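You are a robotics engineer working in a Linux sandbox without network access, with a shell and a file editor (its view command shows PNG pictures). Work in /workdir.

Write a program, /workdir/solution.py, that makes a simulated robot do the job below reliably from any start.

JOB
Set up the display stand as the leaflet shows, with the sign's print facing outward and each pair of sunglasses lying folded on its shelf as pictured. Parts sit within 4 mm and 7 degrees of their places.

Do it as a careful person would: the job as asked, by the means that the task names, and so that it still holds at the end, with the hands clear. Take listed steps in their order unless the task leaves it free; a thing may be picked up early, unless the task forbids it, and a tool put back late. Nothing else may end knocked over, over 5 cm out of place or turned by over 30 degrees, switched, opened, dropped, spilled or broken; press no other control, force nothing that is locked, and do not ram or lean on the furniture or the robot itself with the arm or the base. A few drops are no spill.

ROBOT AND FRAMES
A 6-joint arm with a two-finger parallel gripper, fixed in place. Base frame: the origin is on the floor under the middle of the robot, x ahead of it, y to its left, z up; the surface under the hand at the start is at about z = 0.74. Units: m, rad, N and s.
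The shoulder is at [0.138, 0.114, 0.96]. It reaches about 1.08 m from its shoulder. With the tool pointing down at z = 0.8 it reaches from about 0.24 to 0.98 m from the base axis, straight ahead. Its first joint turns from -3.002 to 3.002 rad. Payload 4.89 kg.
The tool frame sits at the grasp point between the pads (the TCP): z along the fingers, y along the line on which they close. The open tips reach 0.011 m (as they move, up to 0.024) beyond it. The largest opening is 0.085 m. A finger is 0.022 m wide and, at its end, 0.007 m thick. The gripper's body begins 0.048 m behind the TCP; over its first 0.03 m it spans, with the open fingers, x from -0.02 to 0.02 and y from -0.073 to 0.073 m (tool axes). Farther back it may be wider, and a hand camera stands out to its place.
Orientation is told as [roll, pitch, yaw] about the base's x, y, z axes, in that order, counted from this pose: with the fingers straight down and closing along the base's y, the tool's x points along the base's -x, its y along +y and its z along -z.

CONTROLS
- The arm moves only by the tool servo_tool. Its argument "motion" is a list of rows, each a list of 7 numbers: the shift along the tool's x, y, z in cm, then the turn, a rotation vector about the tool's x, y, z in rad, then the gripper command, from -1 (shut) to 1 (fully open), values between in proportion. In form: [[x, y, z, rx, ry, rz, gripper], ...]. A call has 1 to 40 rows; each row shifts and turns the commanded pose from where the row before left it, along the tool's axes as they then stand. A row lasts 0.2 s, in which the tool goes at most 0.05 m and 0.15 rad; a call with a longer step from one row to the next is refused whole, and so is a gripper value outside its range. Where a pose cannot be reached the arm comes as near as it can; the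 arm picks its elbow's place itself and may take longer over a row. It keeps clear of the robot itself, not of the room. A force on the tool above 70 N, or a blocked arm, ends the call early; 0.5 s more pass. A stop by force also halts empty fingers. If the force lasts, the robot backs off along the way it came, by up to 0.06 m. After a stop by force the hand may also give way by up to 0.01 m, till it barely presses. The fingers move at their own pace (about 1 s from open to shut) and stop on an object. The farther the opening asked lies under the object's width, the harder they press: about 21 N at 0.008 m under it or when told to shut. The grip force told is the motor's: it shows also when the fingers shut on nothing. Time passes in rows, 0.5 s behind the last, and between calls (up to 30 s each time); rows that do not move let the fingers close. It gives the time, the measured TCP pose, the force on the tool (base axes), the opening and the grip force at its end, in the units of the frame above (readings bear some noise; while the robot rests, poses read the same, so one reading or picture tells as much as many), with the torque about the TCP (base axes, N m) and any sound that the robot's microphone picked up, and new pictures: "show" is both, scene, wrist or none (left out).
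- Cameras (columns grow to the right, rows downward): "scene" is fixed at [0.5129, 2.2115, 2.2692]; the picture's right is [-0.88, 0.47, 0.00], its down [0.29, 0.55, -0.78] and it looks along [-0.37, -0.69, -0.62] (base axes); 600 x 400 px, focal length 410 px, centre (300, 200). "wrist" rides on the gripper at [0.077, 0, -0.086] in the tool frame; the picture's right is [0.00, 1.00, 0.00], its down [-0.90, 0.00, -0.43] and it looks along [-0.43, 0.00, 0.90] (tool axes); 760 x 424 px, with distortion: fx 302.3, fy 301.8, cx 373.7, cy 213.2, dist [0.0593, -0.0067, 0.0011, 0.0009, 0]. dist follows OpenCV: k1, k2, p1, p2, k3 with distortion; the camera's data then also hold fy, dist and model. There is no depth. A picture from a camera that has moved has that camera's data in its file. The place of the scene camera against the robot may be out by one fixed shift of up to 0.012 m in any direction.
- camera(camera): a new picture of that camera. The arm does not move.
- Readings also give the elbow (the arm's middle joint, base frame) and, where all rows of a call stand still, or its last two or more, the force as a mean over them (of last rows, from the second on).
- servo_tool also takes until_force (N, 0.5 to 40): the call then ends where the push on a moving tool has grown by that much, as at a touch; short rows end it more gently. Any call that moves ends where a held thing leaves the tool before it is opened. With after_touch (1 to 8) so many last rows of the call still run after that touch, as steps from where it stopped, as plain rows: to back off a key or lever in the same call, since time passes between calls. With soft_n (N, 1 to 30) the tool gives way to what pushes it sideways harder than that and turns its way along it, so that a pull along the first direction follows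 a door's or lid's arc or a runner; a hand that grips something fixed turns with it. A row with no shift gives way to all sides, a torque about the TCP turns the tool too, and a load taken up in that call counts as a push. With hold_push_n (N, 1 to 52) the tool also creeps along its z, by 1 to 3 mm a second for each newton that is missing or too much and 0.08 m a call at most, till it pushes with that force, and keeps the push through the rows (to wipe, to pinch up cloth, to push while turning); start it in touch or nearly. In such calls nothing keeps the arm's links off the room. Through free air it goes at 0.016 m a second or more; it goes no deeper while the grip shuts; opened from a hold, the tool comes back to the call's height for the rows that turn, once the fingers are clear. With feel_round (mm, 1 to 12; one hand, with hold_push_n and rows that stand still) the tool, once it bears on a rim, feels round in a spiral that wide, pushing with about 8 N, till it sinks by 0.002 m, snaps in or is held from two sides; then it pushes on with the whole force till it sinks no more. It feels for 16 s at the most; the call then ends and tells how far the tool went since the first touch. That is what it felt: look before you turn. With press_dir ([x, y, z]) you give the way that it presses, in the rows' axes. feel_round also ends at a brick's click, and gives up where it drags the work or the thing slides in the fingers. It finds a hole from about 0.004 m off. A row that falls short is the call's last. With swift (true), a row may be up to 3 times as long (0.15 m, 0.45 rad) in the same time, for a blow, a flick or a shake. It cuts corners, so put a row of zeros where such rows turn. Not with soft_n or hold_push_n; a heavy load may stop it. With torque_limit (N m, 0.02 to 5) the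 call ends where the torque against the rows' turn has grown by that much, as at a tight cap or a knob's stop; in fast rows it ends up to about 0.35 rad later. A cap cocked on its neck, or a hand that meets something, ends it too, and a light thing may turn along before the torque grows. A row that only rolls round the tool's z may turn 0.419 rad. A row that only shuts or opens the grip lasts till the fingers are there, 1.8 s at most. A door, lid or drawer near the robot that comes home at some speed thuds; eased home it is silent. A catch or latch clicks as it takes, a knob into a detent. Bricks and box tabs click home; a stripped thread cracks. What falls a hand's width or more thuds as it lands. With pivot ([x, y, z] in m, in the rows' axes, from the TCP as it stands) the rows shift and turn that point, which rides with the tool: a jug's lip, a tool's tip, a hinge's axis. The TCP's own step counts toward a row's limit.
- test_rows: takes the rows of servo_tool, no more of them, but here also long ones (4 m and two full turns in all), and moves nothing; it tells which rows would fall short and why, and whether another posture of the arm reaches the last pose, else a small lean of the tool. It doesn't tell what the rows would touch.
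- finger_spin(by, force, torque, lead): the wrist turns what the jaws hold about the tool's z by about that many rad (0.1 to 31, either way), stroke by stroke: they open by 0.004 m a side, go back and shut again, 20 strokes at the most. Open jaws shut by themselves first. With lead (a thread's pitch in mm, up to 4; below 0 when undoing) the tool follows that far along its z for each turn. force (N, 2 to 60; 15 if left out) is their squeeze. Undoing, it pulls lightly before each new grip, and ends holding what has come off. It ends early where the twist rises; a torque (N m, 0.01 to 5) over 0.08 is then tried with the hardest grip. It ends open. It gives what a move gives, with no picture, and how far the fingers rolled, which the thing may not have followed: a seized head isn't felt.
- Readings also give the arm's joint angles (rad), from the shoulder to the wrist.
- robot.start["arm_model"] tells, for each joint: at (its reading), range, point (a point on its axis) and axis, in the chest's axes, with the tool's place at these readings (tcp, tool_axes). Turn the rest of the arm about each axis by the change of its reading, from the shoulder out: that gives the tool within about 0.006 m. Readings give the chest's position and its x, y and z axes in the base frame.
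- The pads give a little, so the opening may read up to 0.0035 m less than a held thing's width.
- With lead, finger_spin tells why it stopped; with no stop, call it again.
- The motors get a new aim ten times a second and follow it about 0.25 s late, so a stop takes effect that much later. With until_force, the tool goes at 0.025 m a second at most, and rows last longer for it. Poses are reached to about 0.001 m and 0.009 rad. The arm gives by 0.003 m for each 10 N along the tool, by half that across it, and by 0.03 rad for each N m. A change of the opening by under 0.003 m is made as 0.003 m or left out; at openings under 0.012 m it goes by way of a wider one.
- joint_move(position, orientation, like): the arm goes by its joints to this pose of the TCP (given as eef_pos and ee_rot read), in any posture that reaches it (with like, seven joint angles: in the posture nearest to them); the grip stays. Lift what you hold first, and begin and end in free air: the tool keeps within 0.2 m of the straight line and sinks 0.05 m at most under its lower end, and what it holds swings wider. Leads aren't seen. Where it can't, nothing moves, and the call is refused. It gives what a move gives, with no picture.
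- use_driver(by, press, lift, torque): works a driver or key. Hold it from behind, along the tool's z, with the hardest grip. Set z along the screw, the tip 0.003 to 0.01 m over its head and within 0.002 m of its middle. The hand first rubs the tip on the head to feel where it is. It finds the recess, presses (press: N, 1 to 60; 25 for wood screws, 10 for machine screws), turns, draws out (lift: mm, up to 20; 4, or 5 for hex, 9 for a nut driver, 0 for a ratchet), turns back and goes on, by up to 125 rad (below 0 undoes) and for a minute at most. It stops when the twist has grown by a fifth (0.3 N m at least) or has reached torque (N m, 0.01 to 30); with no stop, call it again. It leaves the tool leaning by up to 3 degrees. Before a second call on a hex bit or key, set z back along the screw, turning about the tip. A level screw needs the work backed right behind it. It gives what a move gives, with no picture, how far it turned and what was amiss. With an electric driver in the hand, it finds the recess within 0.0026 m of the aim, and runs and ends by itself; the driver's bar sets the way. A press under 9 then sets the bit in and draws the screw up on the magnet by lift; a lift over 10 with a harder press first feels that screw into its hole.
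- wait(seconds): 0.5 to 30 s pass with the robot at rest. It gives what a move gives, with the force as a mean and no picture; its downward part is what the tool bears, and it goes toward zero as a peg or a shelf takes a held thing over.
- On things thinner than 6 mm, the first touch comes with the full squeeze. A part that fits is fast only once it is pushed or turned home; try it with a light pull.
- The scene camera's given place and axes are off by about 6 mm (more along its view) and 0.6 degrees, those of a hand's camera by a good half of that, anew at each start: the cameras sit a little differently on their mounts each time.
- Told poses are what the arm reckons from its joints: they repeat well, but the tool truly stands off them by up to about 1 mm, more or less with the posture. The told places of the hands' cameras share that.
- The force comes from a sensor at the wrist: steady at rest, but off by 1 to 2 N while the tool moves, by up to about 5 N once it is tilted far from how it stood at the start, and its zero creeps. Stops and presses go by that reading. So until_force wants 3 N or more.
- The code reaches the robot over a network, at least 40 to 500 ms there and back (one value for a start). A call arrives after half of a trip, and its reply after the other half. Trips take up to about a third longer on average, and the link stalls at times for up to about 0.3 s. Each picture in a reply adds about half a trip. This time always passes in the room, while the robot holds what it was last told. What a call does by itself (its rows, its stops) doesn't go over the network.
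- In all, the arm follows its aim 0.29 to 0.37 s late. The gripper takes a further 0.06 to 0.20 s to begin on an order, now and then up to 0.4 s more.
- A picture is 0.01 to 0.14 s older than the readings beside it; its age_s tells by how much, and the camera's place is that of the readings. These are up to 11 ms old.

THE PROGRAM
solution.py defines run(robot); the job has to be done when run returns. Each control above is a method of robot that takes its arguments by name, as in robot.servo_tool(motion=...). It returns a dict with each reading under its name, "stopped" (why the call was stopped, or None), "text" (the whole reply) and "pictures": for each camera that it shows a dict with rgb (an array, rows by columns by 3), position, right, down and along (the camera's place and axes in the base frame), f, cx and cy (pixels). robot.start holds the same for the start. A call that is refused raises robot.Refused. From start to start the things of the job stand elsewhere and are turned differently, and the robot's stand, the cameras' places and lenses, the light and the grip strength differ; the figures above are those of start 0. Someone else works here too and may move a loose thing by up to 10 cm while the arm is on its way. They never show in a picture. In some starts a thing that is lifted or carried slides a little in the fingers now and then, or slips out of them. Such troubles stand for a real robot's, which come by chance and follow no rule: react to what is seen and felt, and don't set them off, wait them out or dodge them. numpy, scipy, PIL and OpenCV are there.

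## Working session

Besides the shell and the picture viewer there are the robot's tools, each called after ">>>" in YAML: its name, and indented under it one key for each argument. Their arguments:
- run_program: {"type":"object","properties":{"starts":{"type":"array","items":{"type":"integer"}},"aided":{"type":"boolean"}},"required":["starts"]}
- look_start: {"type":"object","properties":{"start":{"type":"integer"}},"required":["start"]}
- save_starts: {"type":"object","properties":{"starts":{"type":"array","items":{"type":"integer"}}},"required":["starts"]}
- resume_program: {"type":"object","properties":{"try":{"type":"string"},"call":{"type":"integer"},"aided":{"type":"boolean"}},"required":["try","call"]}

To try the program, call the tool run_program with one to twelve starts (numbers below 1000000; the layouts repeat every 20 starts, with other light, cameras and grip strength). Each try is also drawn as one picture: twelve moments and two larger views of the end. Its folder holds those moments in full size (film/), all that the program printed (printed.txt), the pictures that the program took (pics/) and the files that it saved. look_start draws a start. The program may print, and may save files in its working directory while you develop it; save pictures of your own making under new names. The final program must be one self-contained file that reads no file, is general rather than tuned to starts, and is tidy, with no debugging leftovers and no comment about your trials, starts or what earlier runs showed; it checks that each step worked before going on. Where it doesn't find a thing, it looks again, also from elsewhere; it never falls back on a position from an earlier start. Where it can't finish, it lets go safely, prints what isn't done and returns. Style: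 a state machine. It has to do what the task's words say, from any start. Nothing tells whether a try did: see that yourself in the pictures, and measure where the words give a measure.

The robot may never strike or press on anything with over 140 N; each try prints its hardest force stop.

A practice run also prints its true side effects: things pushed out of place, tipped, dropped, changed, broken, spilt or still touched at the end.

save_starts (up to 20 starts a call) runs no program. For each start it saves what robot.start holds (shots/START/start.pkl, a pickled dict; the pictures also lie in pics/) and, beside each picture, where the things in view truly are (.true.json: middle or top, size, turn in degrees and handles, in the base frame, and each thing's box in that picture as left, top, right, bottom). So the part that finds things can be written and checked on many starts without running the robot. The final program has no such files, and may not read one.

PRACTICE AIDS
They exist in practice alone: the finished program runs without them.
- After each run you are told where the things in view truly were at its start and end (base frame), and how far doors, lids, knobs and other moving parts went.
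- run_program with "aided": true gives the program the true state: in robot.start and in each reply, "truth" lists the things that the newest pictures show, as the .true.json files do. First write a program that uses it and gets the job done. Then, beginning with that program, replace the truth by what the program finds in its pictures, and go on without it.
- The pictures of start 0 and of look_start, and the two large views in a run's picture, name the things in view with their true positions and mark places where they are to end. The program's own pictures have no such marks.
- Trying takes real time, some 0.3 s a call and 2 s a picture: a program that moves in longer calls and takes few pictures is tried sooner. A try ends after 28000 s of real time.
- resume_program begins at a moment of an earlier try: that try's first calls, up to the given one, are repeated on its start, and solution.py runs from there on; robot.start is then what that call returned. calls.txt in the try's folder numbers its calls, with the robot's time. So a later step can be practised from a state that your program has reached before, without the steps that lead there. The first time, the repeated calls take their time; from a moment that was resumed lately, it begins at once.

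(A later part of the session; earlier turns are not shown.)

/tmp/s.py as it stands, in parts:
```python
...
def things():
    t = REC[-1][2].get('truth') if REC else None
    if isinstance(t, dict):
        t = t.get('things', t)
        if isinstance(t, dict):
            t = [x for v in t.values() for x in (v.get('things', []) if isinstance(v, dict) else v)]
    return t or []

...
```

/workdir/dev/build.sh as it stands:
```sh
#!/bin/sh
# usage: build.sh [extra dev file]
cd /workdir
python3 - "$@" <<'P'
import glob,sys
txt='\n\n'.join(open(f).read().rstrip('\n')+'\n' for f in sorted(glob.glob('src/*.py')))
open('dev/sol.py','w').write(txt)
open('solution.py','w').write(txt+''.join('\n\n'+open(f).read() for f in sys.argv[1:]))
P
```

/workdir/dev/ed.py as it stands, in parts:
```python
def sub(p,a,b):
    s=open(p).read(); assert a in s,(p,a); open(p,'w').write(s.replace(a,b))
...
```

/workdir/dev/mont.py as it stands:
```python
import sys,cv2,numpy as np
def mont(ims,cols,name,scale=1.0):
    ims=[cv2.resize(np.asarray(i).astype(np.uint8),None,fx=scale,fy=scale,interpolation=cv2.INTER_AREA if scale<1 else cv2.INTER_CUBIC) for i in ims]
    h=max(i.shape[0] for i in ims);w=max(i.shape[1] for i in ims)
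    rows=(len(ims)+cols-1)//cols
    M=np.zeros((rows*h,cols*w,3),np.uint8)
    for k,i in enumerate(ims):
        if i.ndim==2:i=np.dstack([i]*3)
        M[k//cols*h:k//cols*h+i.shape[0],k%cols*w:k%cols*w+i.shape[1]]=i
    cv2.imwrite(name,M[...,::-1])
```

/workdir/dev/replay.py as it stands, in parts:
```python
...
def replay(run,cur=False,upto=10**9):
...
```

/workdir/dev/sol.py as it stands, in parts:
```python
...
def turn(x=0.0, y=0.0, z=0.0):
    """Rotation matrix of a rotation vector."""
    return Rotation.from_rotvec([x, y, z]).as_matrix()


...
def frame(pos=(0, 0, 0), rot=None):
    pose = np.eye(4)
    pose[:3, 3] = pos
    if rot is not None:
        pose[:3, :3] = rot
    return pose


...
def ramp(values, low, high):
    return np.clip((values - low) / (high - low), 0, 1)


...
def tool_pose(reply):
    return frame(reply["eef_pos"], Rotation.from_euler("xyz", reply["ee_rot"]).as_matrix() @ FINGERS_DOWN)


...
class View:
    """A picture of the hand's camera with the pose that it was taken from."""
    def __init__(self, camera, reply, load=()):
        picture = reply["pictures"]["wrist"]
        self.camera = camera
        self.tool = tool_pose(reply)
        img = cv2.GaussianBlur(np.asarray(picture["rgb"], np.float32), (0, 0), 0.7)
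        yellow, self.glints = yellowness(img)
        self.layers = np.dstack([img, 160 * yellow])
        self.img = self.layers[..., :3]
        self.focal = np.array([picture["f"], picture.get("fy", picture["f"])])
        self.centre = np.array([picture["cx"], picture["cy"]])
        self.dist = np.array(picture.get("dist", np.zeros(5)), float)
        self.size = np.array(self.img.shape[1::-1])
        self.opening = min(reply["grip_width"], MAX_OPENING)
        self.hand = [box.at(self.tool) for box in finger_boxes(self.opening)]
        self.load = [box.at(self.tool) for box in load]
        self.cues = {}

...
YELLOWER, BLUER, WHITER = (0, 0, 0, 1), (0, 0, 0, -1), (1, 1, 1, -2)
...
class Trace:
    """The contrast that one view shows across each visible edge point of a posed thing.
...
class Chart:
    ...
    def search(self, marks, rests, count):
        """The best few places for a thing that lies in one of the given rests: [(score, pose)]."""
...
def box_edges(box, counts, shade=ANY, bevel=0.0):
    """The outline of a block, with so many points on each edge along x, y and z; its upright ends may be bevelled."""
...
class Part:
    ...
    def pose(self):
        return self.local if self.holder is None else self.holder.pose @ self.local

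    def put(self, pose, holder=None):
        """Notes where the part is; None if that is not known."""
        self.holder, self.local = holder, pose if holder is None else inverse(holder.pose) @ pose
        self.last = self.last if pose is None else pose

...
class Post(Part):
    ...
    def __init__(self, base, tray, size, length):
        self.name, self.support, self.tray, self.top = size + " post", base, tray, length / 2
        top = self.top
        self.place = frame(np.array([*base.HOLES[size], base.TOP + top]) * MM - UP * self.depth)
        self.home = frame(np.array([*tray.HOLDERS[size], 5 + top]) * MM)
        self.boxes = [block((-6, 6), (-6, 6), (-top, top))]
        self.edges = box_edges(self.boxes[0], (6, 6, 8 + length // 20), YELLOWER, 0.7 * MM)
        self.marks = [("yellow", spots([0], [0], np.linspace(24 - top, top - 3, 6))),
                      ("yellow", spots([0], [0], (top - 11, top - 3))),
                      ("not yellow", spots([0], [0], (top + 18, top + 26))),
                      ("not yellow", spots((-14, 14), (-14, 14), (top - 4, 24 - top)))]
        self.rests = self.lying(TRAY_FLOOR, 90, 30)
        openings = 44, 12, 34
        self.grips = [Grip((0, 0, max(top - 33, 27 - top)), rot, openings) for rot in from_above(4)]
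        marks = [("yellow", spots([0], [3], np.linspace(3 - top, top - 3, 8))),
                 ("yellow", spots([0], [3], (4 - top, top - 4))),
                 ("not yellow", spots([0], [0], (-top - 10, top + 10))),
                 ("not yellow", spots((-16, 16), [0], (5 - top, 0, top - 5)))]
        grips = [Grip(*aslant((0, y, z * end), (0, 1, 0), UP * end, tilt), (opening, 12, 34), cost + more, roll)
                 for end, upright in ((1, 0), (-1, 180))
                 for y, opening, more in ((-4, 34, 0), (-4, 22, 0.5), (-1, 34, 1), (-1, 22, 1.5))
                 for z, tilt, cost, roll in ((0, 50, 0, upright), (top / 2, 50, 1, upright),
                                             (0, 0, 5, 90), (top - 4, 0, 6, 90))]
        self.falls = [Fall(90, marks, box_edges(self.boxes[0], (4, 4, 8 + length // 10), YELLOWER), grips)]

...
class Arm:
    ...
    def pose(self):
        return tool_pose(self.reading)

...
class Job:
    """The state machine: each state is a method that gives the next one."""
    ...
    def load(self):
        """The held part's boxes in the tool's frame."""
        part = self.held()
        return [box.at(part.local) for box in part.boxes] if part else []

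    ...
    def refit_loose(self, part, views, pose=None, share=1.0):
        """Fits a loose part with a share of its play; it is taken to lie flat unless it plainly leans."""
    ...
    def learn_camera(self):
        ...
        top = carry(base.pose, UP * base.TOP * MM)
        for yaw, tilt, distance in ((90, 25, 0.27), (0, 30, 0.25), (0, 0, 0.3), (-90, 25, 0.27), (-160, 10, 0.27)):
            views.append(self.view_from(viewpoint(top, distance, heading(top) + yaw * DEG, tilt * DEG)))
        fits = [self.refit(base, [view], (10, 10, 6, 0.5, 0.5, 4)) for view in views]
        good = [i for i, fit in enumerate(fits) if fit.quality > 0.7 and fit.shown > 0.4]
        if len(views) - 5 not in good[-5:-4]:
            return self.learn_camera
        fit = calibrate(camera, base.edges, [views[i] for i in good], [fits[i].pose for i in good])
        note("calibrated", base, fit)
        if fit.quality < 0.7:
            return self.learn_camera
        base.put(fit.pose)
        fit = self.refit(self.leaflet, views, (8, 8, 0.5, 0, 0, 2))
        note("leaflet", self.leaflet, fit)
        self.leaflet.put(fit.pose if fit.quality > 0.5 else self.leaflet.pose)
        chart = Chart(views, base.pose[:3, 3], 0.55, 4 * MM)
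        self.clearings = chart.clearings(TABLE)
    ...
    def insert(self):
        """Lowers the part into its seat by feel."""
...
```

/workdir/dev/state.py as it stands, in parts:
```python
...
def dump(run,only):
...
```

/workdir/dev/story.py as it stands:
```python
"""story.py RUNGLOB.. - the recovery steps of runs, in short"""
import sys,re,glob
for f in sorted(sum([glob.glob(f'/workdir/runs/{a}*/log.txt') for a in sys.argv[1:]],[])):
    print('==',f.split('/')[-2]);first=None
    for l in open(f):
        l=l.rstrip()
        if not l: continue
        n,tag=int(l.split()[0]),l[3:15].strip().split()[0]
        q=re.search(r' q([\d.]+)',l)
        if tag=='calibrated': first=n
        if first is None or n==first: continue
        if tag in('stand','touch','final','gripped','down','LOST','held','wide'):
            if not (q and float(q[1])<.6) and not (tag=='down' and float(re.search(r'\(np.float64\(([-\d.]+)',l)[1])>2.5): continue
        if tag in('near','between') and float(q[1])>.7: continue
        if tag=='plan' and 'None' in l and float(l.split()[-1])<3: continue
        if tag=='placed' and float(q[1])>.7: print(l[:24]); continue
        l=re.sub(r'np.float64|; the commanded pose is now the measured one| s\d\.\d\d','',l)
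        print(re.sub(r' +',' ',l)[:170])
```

View /workdir/dev/a.png

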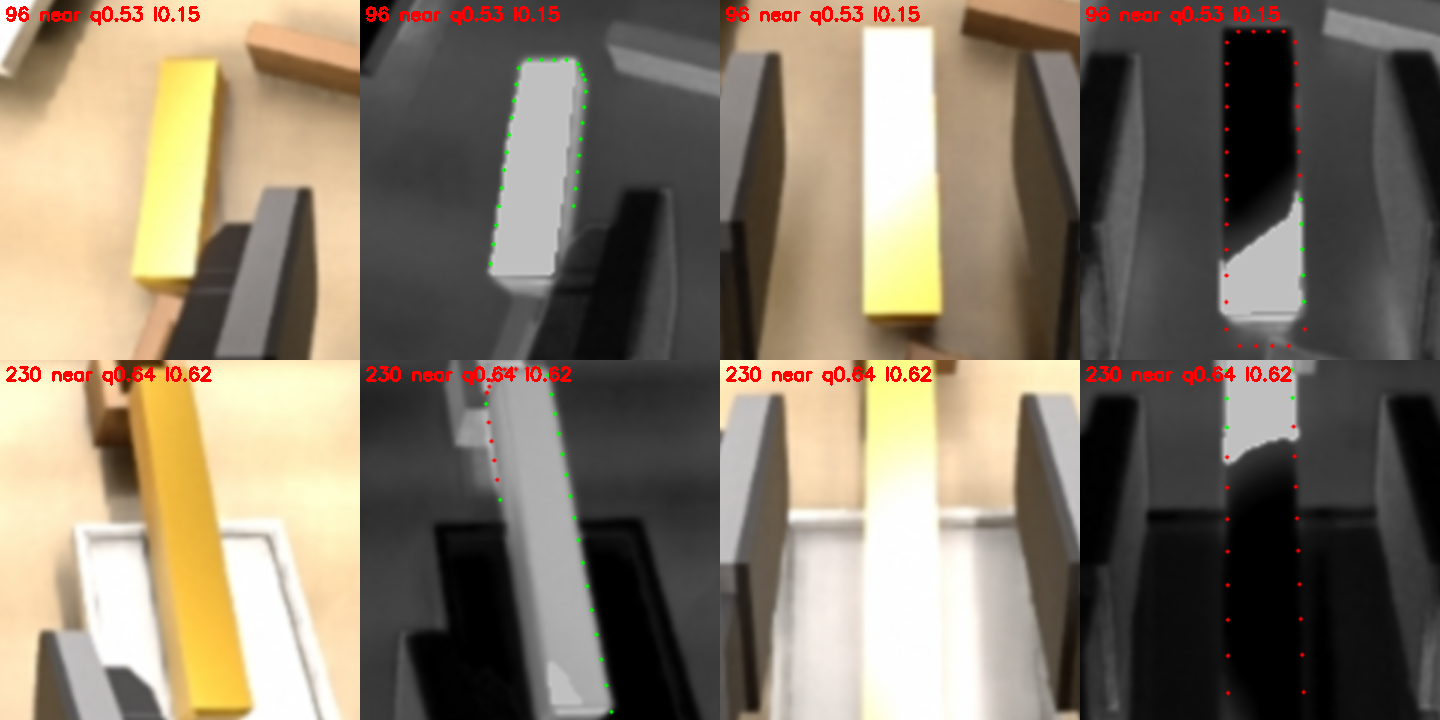

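```bash
cd /workdir; R=90 SC=2 python3 dev/lp.py 040_start40 137:near && cp dev/a.png dev/b1.png && R=90 SC=2 python3 dev/lp.py 040_start43 188:near && cp dev/a.png dev/b2.png && python3 dev/crop.py 040_start40 0.716,-0.182,0.75 90 141 143 145 147 && cp dev/a.png dev/b3.png; cat dev/crop.py; python3 -c "
import cv2,numpy as np
ims=[cv2.imread(f'/workdir/dev/b{i}.png') for i in (1,2,3)]
w=max(i.shape[1] for i in ims)
cv2.imwrite('/workdir/dev/a.png',np.vstack([cv2.resize(i,(1440,int(i.shape[0]*1440/i.shape[1]))) for i in ims]))"
```

```text
"""crop.py RUN x,y,z radius_m calls.. - crops round a world point"""
import sys
from replay import *
import sol as S
run=sys.argv[1];P=np.array(eval(sys.argv[2]));R=float(sys.argv[3])
start,REC=pickle.load(open(f'/workdir/runs/{run}/rec.pkl','rb'))[:2]
cam=S.Camera();ims=[]
for i in map(int,sys.argv[4:]):
    while 'show' not in REC[i-1][1]: i-=1
    v=S.View(cam,REC[i-1][2]);u=v.project(P);r=R*302/np.linalg.norm(v.eye-P);sc=200/r
    M=np.array([[sc,0,200-u[0]*sc],[0,sc,200-u[1]*sc]])
    im=cv2.warpAffine(REC[i-1][2]['pictures']['wrist']['rgb'],M,(400,400),flags=cv2.INTER_CUBIC)
    cv2.putText(im,str(i),(5,20),0,.6,(255,0,0),2);ims.append(im)
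mont(ims,4,'/workdir/dev/a.png')
```

View /workdir/dev/a.png

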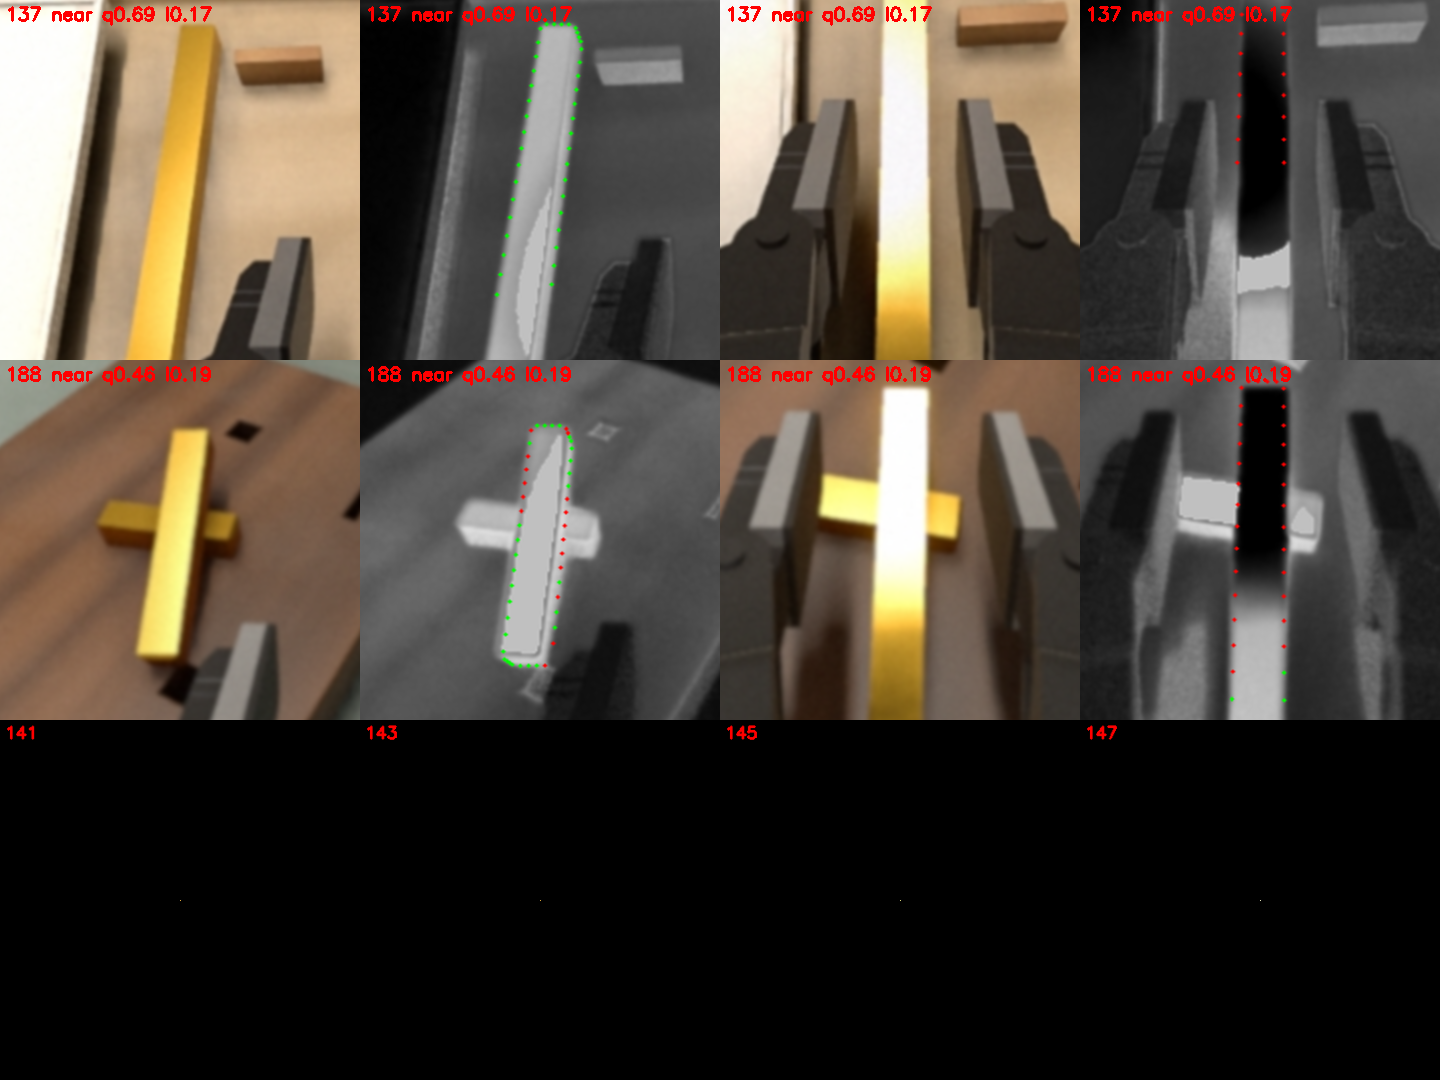

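```bash
cd /workdir && cat > dev/lp_collect.py <<'EOF'
"""lp_collect.py RUN - dumps the lying-post fits of a run"""
import sys,pickle,numpy as np
from replay import replay
run=sys.argv[1]
S,job,cap=replay(run)
start,REC=pickle.load(open(f'/workdir/runs/{run}/rec.pkl','rb'))[:2]
tools={i:S.tool_pose(r[2]) for i,r in enumerate(REC) if 'show' in r[1]}
out=[]
for n,tag,part,fit in cap:
    if isinstance(part,S.Post) and tag in('near','between','found') and abs(fit.pose[2,2])<0.7:
        e,p,views,l,b,kw=fit.args
        S.REC[:]=REC[:n]
        c=[t for t in S.things() if part.name.split()[0] in t['name'] and 'post' in t['name']]
        if not c: continue
        ids=[max(i for i,t in tools.items() if i<n and np.allclose(t,v.tool)) for v in views]
        out.append(dict(run=run,n=n,tag=tag,name=part.name,top=part.top,pose=fit.pose,replies=[{k:REC[i][2][k] for k in('pictures','eef_pos','ee_rot','grip_width')} for i in ids],
            mount=job.arm.camera.mount,cast=job.arm.camera.cast,blocks=[(x.low,x.high,x.pose) for x in b],truth=c[0],q=fit.quality,latest=fit.latest))
pickle.dump(out,open(f'/workdir/dev/states/lp_{run}.pkl','wb'));print(run,len(out))
EOF
(for r in 040_start40 040_start42 040_start49; do python3 dev/lp_collect.py $r; done > dev/o1.txt 2>&1 &) ; for r in 040_start41 040_start43 036_start45; do python3 dev/lp_collect.py $r; done 2>&1 | tail; sleep 45; cat dev/o1.txt
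```

```text
Still running in the background as job /tmp/bash_jobs.1000/34ce9a6863f4 (pid 12035).
```

```bash
cd /workdir; cat dev/o1.txt; cat /tmp/bash_jobs.1000/34ce9a6863f4/stdout /tmp/bash_jobs.1000/34ce9a6863f4/rc 2>/dev/null; ls -la dev/states/lp_* 2>/dev/null; ps aux | grep lp_collect | head; free -m
```

```text
040_start40 3
bash: line 575: 12050 Killed                     python3 dev/lp_collect.py $r
-rw-r--r-- 1 agent agent 8719602 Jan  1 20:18 dev/states/lp_040_start40.pkl
agent    12088  0.0  0.0   4320  2660 ?        S    20:33   0:00 grep lp_collect
               total        used        free      shared  buff/cache   available
Mem:            3984        3229         523          13         455         754
Swap:              0           0           0
```

```bash
cd /workdir && kill -- -$(cat /tmp/bash_jobs.1000/34ce9a6863f4/pid) 2>/dev/null; pkill -f lp_collect; sleep 1; cat dev/state.py dev/loc.py
```

```text
"""state.py RUN - saves the job's state at each LOST of a run to dev/states/RUN_call.pkl (with the views of the seek that follows)"""
import sys,os,pickle,importlib.util,numpy as np
from replay import Fake
def dump(run,only):
    sp=importlib.util.spec_from_file_location('S',f'/workdir/runs/{run}/solution.py');S=importlib.util.module_from_spec(sp);sp.loader.exec_module(S)
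    start,REC=pickle.load(open(f'/workdir/runs/{run}/rec.pkl','rb'))[:2]
    job=S.Job(S.Tap(Fake(start,REC)));lost=S.Job.seek
    def hook(self):
        n=len(S.REC)
        if only and n not in only: return lost(self)
        things=[self.base,self.leaflet]+self.trays+self.parts+getattr(self,'skipped',[])
        pics=[r for _,k,r in REC[n:n+14] if 'show' in k][:4]
        st=dict(mount=self.arm.camera.mount,cast=self.arm.camera.cast,clearings=self.clearings,part=self.part.name,
            things={t.name:(t.last if t is self.part else t.pose,t.holder is self.base) for t in things},skipped=[p.name for p in getattr(self,'skipped',[])],pics=pics,command=self.arm.command)
        pickle.dump(st,open(f'/workdir/dev/states/{run}_{n}.pkl','wb'));print(run,n,self.part.name)
        return lost(self)
    S.Job.seek=hook
    try: job.run()
    except StopIteration: pass
os.makedirs('/workdir/dev/states',exist_ok=True)
for r in sys.argv[1:]: dump(r.split(':')[0],[int(x) for x in r.split(':')[1].split(',')] if ':' in r else None)
"""loc.py STATE.. - runs the current search and plan on a saved seek; draws the fit"""
import sys,os,pickle,time,numpy as np,cv2
from replay import overlay
from mont import mont
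import types
S=types.ModuleType('S')
exec(open('/workdir/dev/sol.py').read()+open('/workdir/dev/harness.py').read()+open('/workdir/dev/resume.py').read(),S.__dict__)
np.set_printoptions(suppress=True,precision=3)
class R: pass
def load(name):
    st=pickle.load(open(f'/workdir/dev/states/{name}.pkl','rb'))
    r=R();r.start=st['pics'][-1];job=S.Job(r);S.restore(job,st)
    views=[S.View(job.arm.camera,p) for p in st['pics']]
    T={}
    for p in st['pics']:
        for t in p.get('truth') or []: T[t['name'],tuple(np.round(t['centre'],2))]=t
    S.REC[:]=[('',{},{'truth':list(T.values())})]
    return job,views,st
if __name__=='__main__':
    ims=[]
    for name in sys.argv[1:]:
        job,views,st=load(name);part=job.part;S.LOG.clear()
        spot=np.array([*part.pose[:2,3],S.BASE_TOP]);part.put(None);t=time.time()
        if os.environ.get('V'):
            rl=job.refit_loose
            def show(p,v,pose=None,share=1):
                f=rl(p,v,pose,share)
                if pose is not None: print('   fit',f.pose[:3,3],'up',f.pose[2,:3],'q%.2f s%.2f'%(f.quality,f.shown),S.truth_error(p,f.pose))
                return f
            job.refit_loose=show
            se=S.Chart.search
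            def search(c,*a):
                r=se(c,*a);print('  search',[(round(s,2),p[:3,3].round(3).tolist()) for s,p in r]);return r
            S.Chart.search=search
        job.take_stock(S.Chart(views,spot,0.16,3*S.MM))
        print(name,part.name,'%.0fs'%(time.time()-t),' | '.join(l[14:] for l in S.LOG if 'found' in l) or 'NOT FOUND')
        if part.pose is not None:
            t=time.time();c,g,_=job.plan(part,part.pose);print('    plan %.1f'%c,g and (g.lands,g.opening,'tilt %.0f'%(180-S.slant(part.pose@g.pose)/S.DEG)),'%.1fs'%(time.time()-t))
            for v in views[1::2]:
                u=v.project(part.pose[:3,3]);sc=1.8
                im=overlay(S,part.way(part.pose).edges,part.pose,v,[],sc);im=cv2.copyMakeBorder(im,200,200,200,200,0);x,y=np.clip((u*sc).astype(int),0,[int(760*sc),int(424*sc)])
                ims.append(im[y+40:y+360,x+40:x+360].copy())
    if ims: mont(ims[:18],6,'/workdir/dev/a.png')
```

```bash
cd /workdir && rm dev/states/lp_*; cat > dev/lp_collect.py <<'EOF'
"""lp_collect.py RUN - dumps the lying-post pictures of a run, by its log"""
import sys,re,pickle,numpy as np
from replay import replay
run=sys.argv[1]
log=[l for l in open(f'/workdir/runs/{run}/log.txt') if l.strip()]
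n0=int([l for l in log if 'calibrated' in l][0].split()[0])
S,job,cap=replay(run,upto=n0)
start,REC=pickle.load(open(f'/workdir/runs/{run}/rec.pkl','rb'))[:2]
slim=lambda i:{k:REC[i-1][2][k] for k in('pictures','eef_pos','ee_rot','grip_width')}
out=[];cur=None
for l in log:
    n=int(l.split()[0])
    m=re.search(r'found +(short|medium|tall) po.* at \[(.*?)\] yaw ([-\d.]+).*slant (\d+)',l)
    if m:
        cur=None
        if 45<int(m[4])<135:
            pose=S.frame([float(x) for x in m[2].split()],S.turn(z=float(m[3])*S.DEG)@S.turn(x=int(m[4])*S.DEG))
            ids=[i for i in range(1,n+1) if 'show' in REC[i-1][1]][-4:]
            T=[t for i in ids for t in REC[i-1][2].get('truth') or [] if m[1] in t['name'] and 'post' in t['name']]
            if T:
                cur=dict(run=run,n=n,size=m[1],pose=pose,seek=[slim(i) for i in ids],near=[],truth=T[-1],mount=job.arm.camera.mount,cast=job.arm.camera.cast);out.append(cur)
    elif cur and re.search(r'(near|between) +%s po'%cur['size'],l):
        if len(cur['near'])<3: cur['near'].append(slim(n))
        if 'between' in l: cur=None
pickle.dump(out,open(f'/workdir/dev/states/lp_{run}.pkl','wb'));print(run,[(c['n'],len(c['near'])) for c in out])
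EOF
for r in 040_start40 040_start41 040_start42 040_start43 040_start49 036_start45; do timeout 200 python3 dev/lp_collect.py $r; done 2>&1 | tail -20
```

```text
040_start40 [(107, 2)]
040_start41 [(93, 2), (108, 2), (123, 2), (138, 2), (153, 3)]
040_start42 [(49, 3), (91, 2), (106, 2), (121, 2), (136, 2), (151, 2), (166, 2), (181, 2), (196, 2), (225, 3), (263, 3)]
040_start43 [(51, 3), (122, 3), (183, 2), (198, 2)]
040_start49 [(96, 0), (129, 0), (138, 0), (147, 0), (156, 0), (180, 3)]
036_start45 [(51, 3), (166, 0), (175, 2), (190, 0), (199, 2), (214, 0), (223, 1), (236, 1), (249, 2)]
```

```bash
cd /workdir && dev/build.sh && cat > dev/t_lp.py <<'EOF'
import sys,glob,pickle,types,numpy as np,cv2
S=types.ModuleType('S')
exec(open('/workdir/dev/sol.py').read()+open('/workdir/dev/harness.py').read(),S.__dict__)
np.set_printoptions(suppress=True,precision=1,linewidth=200,floatmode='fixed',sign=' ')
class R: pass
cases=[c for f in sorted(glob.glob('/workdir/dev/states/lp_*.pkl')) for c in pickle.load(open(f,'rb')) if len(c['near'])>=2 and not(c['run']=='040_start42' and 100<c['n']<190) and not (c['run']=='040_start41' and 100<c['n']<150)]
read=S.Trace._read
def variant(name,post):
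    box=post.boxes[0];n=(4,4,8+int(post.top*2)//10);fall=post.falls[0]
    if name=='yellow': fall.edges=S.box_edges(box,n,S.YELLOWER)
    if name=='any': fall.edges=S.box_edges(box,n,S.ANY)
    if name=='both': fall.edges=S.box_edges(box,n,S.ANY)+S.box_edges(box,n,S.YELLOWER)
    if name=='glare': fall.edges=S.box_edges(box,n,S.YELLOWER)
res={}
for c in cases:
    r=R();r.start=c['near'][0];job=S.Job(r);job.arm.camera.mount=c['mount'];job.arm.camera.cast=c['cast']
    post=job.posts[['short','medium','tall'].index(c['size'])]
    line='%s:%3d %-6s'%(c['run'][-2:],c['n'],c['size'])
    for name in sys.argv[1:]:
        variant(name,post)
        def view(p):
            v=S.View(job.arm.camera,p)
            if name=='glare': v.layers[...,3]=np.maximum(v.layers[...,3],120*S.ramp(v.img[...,1],232,250))
            return v
        post.put(c['pose']);f=job.refit_loose(post,[view(p) for p in c['seek']]);post.put(f.pose);qs=f.quality
        views=[];L=[]
        for p,share in zip(c['near'],((1,1,.2,.2,.2,1),1,.4)):
            views.append(view(p));f=job.refit_loose(post,views,share=share);post.put(f.pose);L.append(f.latest)
        E=f.pose[:3,:3].T@(f.pose[:3,3]-c['truth']['centre'])*1000
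        line+=' | %s q%.2f l%s E%s'%(name[0],qs,'/'.join('%2d'%min(99,100*l) for l in L).ljust(8),E)
        res.setdefault(name,[]).append((qs,min(L),*np.abs(E)))
    print(line,flush=True)
np.set_printoptions(precision=2)
for k,v in res.items(): print(k,np.mean(v,0),'min l',np.min(v,0)[:2])
EOF
timeout 550 python3 dev/t_lp.py yellow any both glare
```

```text
45: 51 short  | y q0.85 l76/85/70 E[ 0.2  1.7 -0.2] | a q0.94 l86/88/99 E[ 0.7 -0.2 -0.6] | b q0.85 l78/89/88 E[ 0.6  0.3 -0.5] | g q0.84 l76/85/79 E[ 0.3  1.5 -0.3]
45:175 tall   | y q0.88 l73/67    E[ 2.8  3.8  1.6] | a q0.83 l87/91    E[ 0.1  0.3 -0.4] | b q0.72 l71/65    E[ 0.2  0.4 -0.1] | g q0.83 l73/48    E[ 1.2  2.7  2.9]
45:199 tall   | y q0.89 l84/47    E[ 0.8  2.0  0.1] | a q0.82 l95/94    E[-0.6 -1.0 -2.3] | b q0.73 l74/64    E[ 0.1  0.1 -1.5] | g q0.89 l84/48    E[-3.3 -0.1 -0.3]
45:249 tall   | y q0.88 l93/64    E[-0.2  0.3  0.4] | a q0.85 l91/92    E[-0.1 -0.0 -1.6] | b q0.66 l81/72    E[ 0.5  1.0 -0.8] | g q0.88 l93/55    E[-0.3  0.5  0.6]
40:107 tall   | y q0.98 l99/16    E[ 0.4 -2.9  1.4] | a q0.93 l99/99    E[-0.5 -0.8 -0.4] | b q0.95 l99/58    E[-0.4 -0.8 -0.4] | g q0.97 l99/45    E[ 0.1 -1.8  0.5]
41: 93 tall   | y q0.77 l82/36    E[-0.2 -1.6  0.3] | a q0.78 l95/99    E[ 0.4 -3.0  0.1] | b q0.76 l77/66    E[ 0.6 -2.6  0.1] | g q0.75 l86/79    E[ 0.6 -2.3  0.2]
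41:153 tall   | y q0.81 l88/48/42 E[-0.1 -2.1  0.3] | a q0.81 l93/99/99 E[ 0.5 -2.6  0.2] | b q0.73 l83/68/62 E[ 0.5 -2.5  0.2] | g q0.82 l88/63/90 E[ 0.5 -3.1  0.1]
42: 49 short  | y q0.20 l38/ 8/12 E[  5.5   5.9  14.0] | a q0.39 l47/34/45 E[ 14.1   2.2 -18.0] | b q0.30 l36/17/12 E[ 5.7  5.7 -7.1] | g q0.22 l50/16/ 0 E[ 12.4  13.5  17.2]
42: 91 short  | y q0.89 l99/14    E[ 0.7  4.4  3.3] | a q0.94 l79/88    E[ 0.3  1.9  1.7] | b q0.90 l91/52    E[ 0.3  2.7  2.2] | g q0.88 l99/70    E[ 0.4  3.4  2.7]
42:196 short  | y q0.84 l99/40    E[-0.3  0.8 -0.7] | a q0.89 l79/88    E[ 0.0  0.3  1.1] | b q0.87 l88/54    E[ 0.0  1.3  1.4] | g q0.84 l99/73    E[ 0.2  2.5  2.1]
42:225 medium | y q0.61 l75/40/15 E[ 0.5  0.2  0.0] | a q0.86 l82/95/85 E[-0.1 -0.8  1.3] | b q0.70 l77/72/47 E[-0.1 -1.1  1.3] | g q0.61 l75/86/82 E[-0.1 -1.0  0.1]
42:263 medium | y q0.73 l99/50/47 E[-0.1  0.4  0.6] | a q0.80 l97/90/85 E[ 0.5  1.6  2.5] | b q0.70 l97/61/67 E[ 0.4  0.9  0.8] | g q0.88 l99/57/75 E[ 0.2  0.7  0.7]
43: 51 short  | y q0.79 l99/73/77 E[-0.2  1.6  0.7] | a q0.76 l95/92/99 E[ 0.2 -1.2 -0.4] | b q0.77 l86/64/71 E[ 0.1  0.3  0.7] | g q0.79 l99/87/90 E[-0.3  1.7  0.8]
43:122 short  | y q0.86 l92/55/55 E[-0.3  3.4  1.6] | a q0.70 l95/88/88 E[-0.2  1.9  2.3] | b q0.61 l85/51/52 E[-0.1  2.1  1.1] | g q0.86 l83/52/41 E[ 0.8 -0.9 -0.6]
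43:183 medium | y q0.57 l67/19    E[-0.5 -1.3 -0.9] | a q0.78 l93/47    E[-1.6  1.3  0.8] | b q0.66 l58/59    E[-0.0  0.4  0.8] | g q0.70 l67/70    E[-0.4 -3.0 -0.7]
43:198 medium | y q0.77 l64/27    E[ 0.3  4.0 -0.9] | a q0.83 l95/99    E[ 0.3  1.0 -0.5] | b q0.76 l51/55    E[ 0.0  1.7 -0.4] | g q0.77 l62/72    E[ 0.2 -1.2 -2.1]
49:180 tall   | y q0.78 l87/56/55 E[-0.8  1.5  1.6] | a q0.92 l95/99/99 E[-0.6  1.7  2.0] | b q0.84 l89/71/76 E[-0.6  1.6  1.8] | g q0.78 l90/56/55 E[-0.8  1.5  1.6]
yellow [ 0.77  0.41  0.81  2.22  1.69] min l [ 0.20  0.09]
any [ 0.81  0.84  1.23  1.29  2.13] min l [ 0.39  0.35]
both [ 0.74  0.58  0.60  1.49  1.23] min l [ 0.30  0.12]
glare [ 0.78  0.59  1.30  2.44  1.97] min l [ 0.22  0.00]
```

```bash
cd /workdir && cat dev/ed.py && python3 - <<'EOF'
import sys; sys.path.insert(0,'/workdir/dev')
from ed import *
sub(M,"(4, 4, 8 + length // 10), YELLOWER), grips)]","(4, 4, 8 + length // 10)), grips)]")
EOF
python3 dev/story.py 040_start49 040_start48 | cut -c1-150 | grep -v placed | head -60
(timeout 560 python3 dev/state.py 040_start43:133,203,325,354 > dev/o1.txt 2>&1; cat dev/o1.txt)
```

```text
def sub(p,a,b):
    s=open(p).read(); assert a in s,(p,a); open(p,'w').write(s.replace(a,b))
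def cut(p,a,b,new):
    s=open(p).read(); i=s.index(a); j=s.index(b,i) if b else len(s); open(p,'w').write(s[:i]+new+s[j:])
G,V,M,A,J=['/workdir/src/'+n for n in('a_geometry.py','b_vision.py','c_models.py','d_arm.py','e_job.py')]
== 040_start48
 83 DROP at row 20 of 31 [0.4077, -0.3131, 0.964]
 93 found tall post q0.86 at [ 0.4481 -0.2974 0.8275] yaw 44.0 E[ 0.5 0.3 -0.5] -3 t0 merit 0.68 slant 0
221 DROP at row 14 of 38 [0.2921, -0.4707, 0.9303]
231 found teal sung q1.00 at [ 0.2983 -0.4777 0.7661] yaw -177.9 E[ 0.7 0. -1.2] 0 t29 merit 0.76 slant 34
231 plan teal sung 65 6.3
239 plan teal sung 0 8.7
258 found teal sung q0.99 at [ 0.3208 -0.5469 0.7666] yaw 175.0 E[-0.7 0.2 -1.4] -0 t11 merit 0.86 slant 14
258 plan teal sung None 4.6
== 040_start49
 41 DROP at row 14 of 18 [0.4509, -0.1952, 0.8444]
 51 found short pos q0.88 at [ 0.4817 -0.1579 0.7929] yaw 100.1 E[ 0. -0.7 -0.1] -8 t0 merit 0.76 slant 0
 86 DROP at row 7 of 18 [0.6356, -0.1327, 0.8699]
 96 found sh-medium q0.82 at [ 0.6571 -0.0749 0.7602] yaw 43.7 E[0.1 0.1 0.1] -0 t47 merit 0.69 slant 45
 96 found medium po q0.79 at [ 0.6547 -0.1297 0.7554] yaw 124.1 E[-1. 1.4 0. ] -2 t86 merit 0.51 slant 95
 96 plan medium po 90 47.4
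 96 blocker sh-tall p
106 landing sh-tall p (array([ 0.398, -0.673, 0.751]), None, 1)
108 landed sh-tall p ((-0.4), [0.0, 0.0, 1.1])
120 found sh-tall p q0.91 at [ 0.3993 -0.674 0.753 ] yaw 100.3 E[-0.1 -0.3 2. ] 0 t0 merit 0.82 slant 0
120 plan medium po 90 41.9
129 found medium po q0.74 at [ 0.6541 -0.1295 0.7549] yaw 125.5 E[-0.5 0.9 -0.3] -1 t86 merit 0.52 slant 98
129 plan medium po 90 44.4
138 found medium po q0.65 at [ 0.6544 -0.1289 0.7556] yaw 126.6 E[-0.2 1.6 0.4] 1 t86 merit 0.48 slant 90
138 plan medium po 90 46.0
147 found medium po q0.76 at [ 0.6538 -0.1291 0.7554] yaw 125.4 E[ 0. 1.3 -0.4] -1 t86 merit 0.52 slant 98
147 plan medium po 90 45.2
156 found medium po q0.68 at [ 0.6542 -0.1292 0.7551] yaw 126.7 E[-0.3 1.1 0. ] 1 t86 merit 0.48 slant 90
156 plan medium po 90 46.2
156 GAVE UP medium post {'approach': 7, 'drop': 1, 'bring': 1, 'seek': 5, 'clear': 6, 'hemmed in': 5}
170 DROP at row 8 of 15 [0.628, -0.1407, 0.9047]
180 found tall post q0.81 at [ 0.7469 -0.0808 0.7659] yaw 120.2 E[-0.6 1. -0.3] -14 t76 merit 0.66 slant 78
180 plan tall post 0 0.1
185 near tall post q0.70 d[-0.2 0.2 1. ] r[-0.5 0.8 0.7] E[-0.4 1.8 1.7] -13 t76
187 between tall post q0.55 d[ 0.1 -0.4 -0.3] r[ 0.1 -0.1 -0.2] E[-0.8 1.5 1.6] -13 t76
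190 landing tall post (array([0.798, 0.207, 0.8 ]), 0, 1)
192 landed tall post ((1.7), [-1.0, -0.9, -1.0])
204 found tall post q0.87 at [0.7986 0.2077 0.8001] yaw 11.4 E[ 0.6 -0.4 0.1] 0 t0 merit 0.75 slant 0
260 DROP at row 20 of 26 [0.4275, -0.2684, 0.864]
270 found sh-short q0.93 at [ 0.3695 -0.3308 0.7585] yaw 115.8 E[-0.1 0.4 -0.6] -0 t170 merit 0.83 slant 171
270 plan sh-short 180 6.0
280 landing sh-short (array([ 0.398, -0.673, 0.751]), 180, 1)
282 landed sh-short ((-0.6), [0.3, 0.5, 1.0])
294 found sh-short q0.94 at [ 0.3987 -0.6727 0.7512] yaw 0.4 E[-0.3 -0.3 -0.2] 0 t180 merit 0.87 slant 180
294 plan sh-short 0 1.4
304 landing sh-short (array([ 0.398, -0.673, 0.751]), 0, 9)
306 landed sh-short ((0.1), [-0.3, 1.4, 1.3])
307 laid sh-short
319 found sh-short q0.96 at [ 0.3986 -0.6733 0.7509] yaw -119.6 E[ 0.5 -0.2 -0.1] 0 t0 merit 0.86 slant 0
351 DROP at row 2 of 26 [0.599, 0.001, 0.8762]
361 found sh-tall p q0.93 at [0.5993 0.0005 0.7562] yaw 44.4 E[-0.2 -0.5 0.2] 0 t0 merit 0.87 slant 0
411 DROP at row 7 of 21 [0.2825, -0.3179, 0.9265]
421 found pink sung q1.00 at [ 0.2818 -0.3344 0.7686] yaw -136.9 E[ 0.4 0.4 -0.2] 0 t39 merit 0.88 slant 40
421 plan pink sung 0 9.2
427 bumped pink sung
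428 plan pink sung 0 9.0
431 near pink sung q0.33 d[-1.8 1. 0.5] r[ 3.7 -4.7 4. ] E[-1.5 3.7 7.4] 9 t10
441 found pink sung q1.00 at [ 0.2738 -0.3287 0.7659] yaw -141.9 E[-0. -0.4 -0.1] 0 t10 merit 0.85 slant 8
040_start43 203 medium post
040_start43 325 pink sunglasses
040_start43 354 pink sunglasses
```

```bash
cd /workdir && awk '$1>=100 && $1<=160' runs/040_start43/log.txt | cut -c1-170; dev/build.sh; V=1 timeout 400 python3 dev/loc.py 040_start43_203 040_start43_325 040_start43_354 | cut -c1-200
```

```text
100 found      short pos q0.79 s1.00 at [ 0.6892 -0.302   0.7652] yaw -24.1 E[0.2 0.1 0.2] 6 t0 merit 0.64 slant 0
100 plan       short pos None 0.2
103 near       short pos q0.91 s1.00 d[-0.2  0.3 -0.6] r[ 0.  0. -5.] E[-0.2  0.2 -0.3] 1 t0 
105 near       short pos q0.88 s1.00 d[-0.2 -0.2  0.3] r[0.  0.  1.4] E[-0.3 -0.  -0. ] 2 t0 
107 between    short pos q0.89 s1.00 d[ 0. -0.  0.] r[ 0.   0.  -0.3] E[-0.3 -0.   0. ] 2 t0 
108 gripped    short pos (0.012, 30.0, [0.5, -0.2, -0.3])
111 held       short pos q1.00 s0.36 d[-0.6 -0.   0.6] r[ 0.1 -1.   0. ] E[ 0.6 -0.6 -0.6] -1 t0 
112 !! stopped in row 23: the held thing left the tool; the commanded pose is now the measured one 
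112 LOST       short pos 
122 stand      base     q0.99 s1.00 d[-0.2 -0.2 -0.1] r[0. 0. 0.] E[0.4 0.1 0.1] -0 t0 
122 found      short pos q0.86 s1.00 at [0.4302 0.1805 0.7764] yaw 60.4 E[-0.4  2.4  0.4] -2 t90 merit 0.64 slant 90
122 plan       short pos 0 0.1
125 near       short pos q0.93 s1.00 d[ 0.3  0.7 -0.8] r[-2.1 -3.7 -0.4] E[0.4 1.6 0.5] -2 t90 
127 near       short pos q0.75 s1.00 d[ 0.3 -0.9  1.8] r[-2.  -3.3 -1.4] E[-0.1  3.2  1.5] -3 t90 
129 between    short pos q0.68 s1.00 d[-0.  -0.2  0.2] r[0.2 0.3 0.1] E[-0.3  3.4  1.6] -3 t90 
130 gripped    short pos (0.012, 29.9, [0.6, 0.4, 1.3])
132 landing    short pos (array([ 0.691, -0.3  ,  0.765]), 0, 1)
133 !! stopped in row 6: the held thing left the tool; the commanded pose is now the measured one 
145 stand      base     q0.97 s1.00 d[0.2 0.3 0.1] r[0. 0. 0.] E[0.  0.1 0.2] -0 t0 
159 stand      base     q0.98 s1.00 d[-0.1  0.   0. ] r[0. 0. 0.] E[0.  0.  0.3] -0 t0 
159 GAVE UP    short post {'approach': 5, 'drop': 2, 'bring': 2, 'seek': 4, 'clear': 1, 'put aside': 2, 'survey': 2}
159 plan       medium po None 0.2
   fit [0.472 0.522 0.789] up [0. 0. 1.] q0.00 s0.00  E[-368.4   -5.1    5.1] -3 t75
  search [(0.72, [0.431, 0.136, 0.788]), (0.63, [0.437, 0.16, 0.788]), (0.61, [0.434, 0.187, 0.788]), (0.55, [0.461, 0.139, 0.788])]
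   fit [0.435 0.133 0.787] up [0. 0. 1.] q0.31 s0.75  E[  0.3 -21.6   3.5] -0 t75
   fit [0.433 0.131 0.788] up [0. 0. 1.] q0.18 s0.62  E[-14.5 -19.2   3.5] 33 t75
   fit [0.435 0.133 0.787] up [0. 0. 1.] q0.29 s0.75  E[-21.3  -4.7   3.3] -11 t75
   fit [0.438 0.161 0.788] up [0. 0. 1.] q0.24 s0.75  E[2.  6.3 3.5] 4 t75
   fit [0.438 0.162 0.788] up [0. 0. 1.] q0.16 s0.75  E[4.3 6.  3.7] 27 t75
   fit [0.436 0.163 0.788] up [0. 0. 1.] q0.17 s0.62  E[6.9 3.4 3.6] -25 t75
   fit [0.437 0.184 0.787] up [0. 0. 1.] q0.16 s0.62  E[ 9.5 27.7  3.5] 20 t75
   fit [0.438 0.184 0.787] up [0. 0. 1.] q0.18 s0.62  E[28.4  5.1  3.5] -11 t75
   fit [0.437 0.184 0.787] up [0. 0. 1.] q0.23 s0.75  E[28.9  0.7  3.5] -1 t75
   fit [0.457 0.141 0.787] up [0. 0. 1.] q0.16 s0.62  E[ -7.8 -24.1   3.5] -13 t75
   fit [0.457 0.141 0.787] up [0. 0. 1.] q0.17 s0.62  E[-12.6 -21.7   3.5] -1 t75
   fit [0.457 0.14  0.787] up [0. 0. 1.] q0.14 s0.62  E[-22.5 -13.2   3.5] 27 t75
  search [(0.72, [0.431, 0.136, 0.786]), (0.65, [0.434, 0.166, 0.8]), (0.6, [0.434, 0.19, 0.786]), (0.54, [0.461, 0.142, 0.786])]
   fit [0.436 0.134 0.785] up [0. 0. 1.] q0.30 s0.75  E[-20.9  -3.9   1.4] -8 t75
   fit [0.429 0.135 0.782] up [0. 0. 1.] q0.25 s0.58  E[-20.    6.5  -1.7] 2 t75
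   fit [0.436 0.133 0.785] up [0. 0. 1.] q0.25 s0.58  E[-10.1  19.6   0.5] -24 t75
   fit [0.435 0.166 0.798] up [0. 0. 1.] q0.19 s0.75  E[-1.2 10.8 13.9] 1 t75
   fit [0.438 0.166 0.798] up [0. 0. 1.] q0.19 s0.79  E[ 3.4 10.3 14.1] 10 t75
   fit [0.441 0.165 0.798] up [0. 0. 1.] q0.18 s0.75  E[10.8  0.6 13.8] -25 t75
   fit [0.428 0.185 0.784] up [0. 0. 1.] q0.12 s0.58  E[-6.  30.7 -0.4] 6 t75
   fit [0.435 0.189 0.781] up [0. 0. 1.] q0.15 s0.71  E[19.1 27.7 -2.8] 39 t75
   fit [0.437 0.184 0.784] up [0. 0. 1.] q0.22 s0.75  E[29.2  2.6  0.2] -5 t75
   fit [0.457 0.141 0.785] up [0. 0. 1.] q0.19 s0.58  E[10.1 23.2  0.9] -7 t75
   fit [0.457 0.139 0.785] up [0. 0. 1.] q0.15 s0.58  E[19.1 18.5  1.1] 13 t75
   fit [0.457 0.14  0.785] up [0. 0. 1.] q0.17 s0.75  E[25.8  4.7  0.9] -43 t75
  search [(0.81, [0.434, 0.157, 0.774]), (0.62, [0.461, 0.139, 0.774]), (0.61, [0.437, 0.124, 0.774]), (0.61, [0.437, 0.175, 0.774])]
   fit [0.436 0.155 0.784] up [0.    0.962 0.275] q0.82 s1.00  E[-0.3  0.4 -0.2] 0 t75
   fit [0.463 0.138 0.777] up [0. 1. 0.] q0.32 s1.00  E[-12.2  -7.   29.7] -6 t75
   fit [0.433 0.124 0.773] up [ 0.  1. -0.] q0.36 s1.00  E[ -1.3 -10.9  30.7] -0 t75
   fit [0.436 0.171 0.781] up [ 0.     0.967 -0.255] q0.52 s1.00  E[ 0.3  0.9 16.5] 0 t75
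  search [(0.78, [0.437, 0.148, 0.779]), (0.77, [0.434, 0.124, 0.786]), (0.75, [0.437, 0.166, 0.779]), (0.71, [0.455, 0.139, 0.779])]
   fit [0.438 0.155 0.781] up [-0.121 -0.938  0.324] q0.50 s1.00  E[-1.5  3.3 -1.4] 1 t75
   fit [0.438 0.156 0.781] up [-0.181 -0.937  0.298] q0.51 s1.00  E[-1.4  2.6 -1.5] 2 t75
   fit [0.437 0.156 0.781] up [-0.903 -0.313  0.295] q0.55 s1.00  E[ 1.6  1.8 -1.6] 40 t75
   fit [0.438 0.122 0.784] up [-0.158  0.32   0.934] q0.34 s0.75  E[  1.7  30.9 -10.2] 9 t75
   fit [0.436 0.123 0.786] up [0.249 0.068 0.966] q0.33 s0.65  E[30.   7.9 -6.2] -12 t75
   fit [0.439 0.124 0.784] up [0.271 0.217 0.938] q0.35 s0.75  E[29.7  2.5 -9.1] -0 t75
   fit [0.435 0.163 0.789] up [-0.839  0.027  0.544] q0.35 s1.00  E[-8.5 -2.3 -3.1] -2 t75
   fit [0.438 0.164 0.78 ] up [-0.856  0.227  0.464] q0.32 s1.00  E[-0.8  1.4 -9.8] 28 t75
   fit [0.437 0.165 0.782] up [0.    0.896 0.444] q0.32 s1.00  E[-0.4  2.5 -9.5] -4 t75
   fit [0.452 0.141 0.779] up [ 0.053 -0.672  0.738] q0.26 s1.00  E[-10.5 -10.6 -16.1] -8 t75
   fit [0.454 0.14  0.779] up [-0.151 -0.626  0.765] q0.26 s1.00  E[-16.4  -7.4 -15.8] 11 t75
   fit [0.455 0.141 0.776] up [-0.621 -0.18   0.763] q0.23 s1.00  E[-13.4   9.2 -19.4] -23 t75
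  search [(0.82, [0.434, 0.157, 0.776]), (0.63, [0.425, 0.208, 0.766]), (0.63, [0.455, 0.142, 0.766]), (0.62, [0.431, 0.139, 0.8])]
   fit [0.436 0.155 0.784] up [0.   0.96 0.28] q0.81 s1.00  E[-0.3  0.6 -0.3] 0 t75
   fit [0.428 0.211 0.765] up [ 0.     0.827 -0.562] q0.23 s1.00  E[-8.1 15.9 57. ] 19 t75
   fit [0.462 0.141 0.769] up [0.    0.94  0.341] q0.39 s1.00  E[ 12.3  -4.7 -30.4] -1 t75
   fit [0.431 0.139 0.801] up [ 0.     0.781 -0.625] q0.36 s1.00  E[-16.2  10.  -14.7] 2 t75
040_start43_203 medium post 6s  medium po q0.82 s1.00 at [0.436 0.155 0.784] yaw -2.7 E[-0.3  0.4 -0.2] 0 t75 merit 0.66 slant 74
    plan 0.1 (180, np.float64(0.034), 'tilt 66') 0.0sTraceback (most recent call last):
  File "/workdir/dev/loc.py", line 35, in <module>
    job.take_stock(S.Chart(views,spot,0.16,3*S.MM))
    ~~~~~~~~~~~~~~^^^^^^^^^^^^^^^^^^^^^^^^^^^^^^^^^
  File "<string>", line 1551, in take_stock
  File "<string>", line 1532, in locate
  File "/workdir/dev/loc.py", line 33, in search
    r=se(c,*a);print('  search',[(round(s,2),p[:3,3].round(3).tolist()) for s,p in r]);return r
  File "/workdir/dev/loc.py", line 33, in search
    r=se(c,*a);print('  search',[(round(s,2),p[:3,3].round(3).tolist()) for s,p in r]);return r
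  File "/workdir/dev/loc.py", line 33, in search
    r=se(c,*a);print('  search',[(round(s,2),p[:3,3].round(3).tolist()) for s,p in r]);return r
  [Previous line repeated 994 more times]
RecursionError: maximum recursion depth exceeded
```

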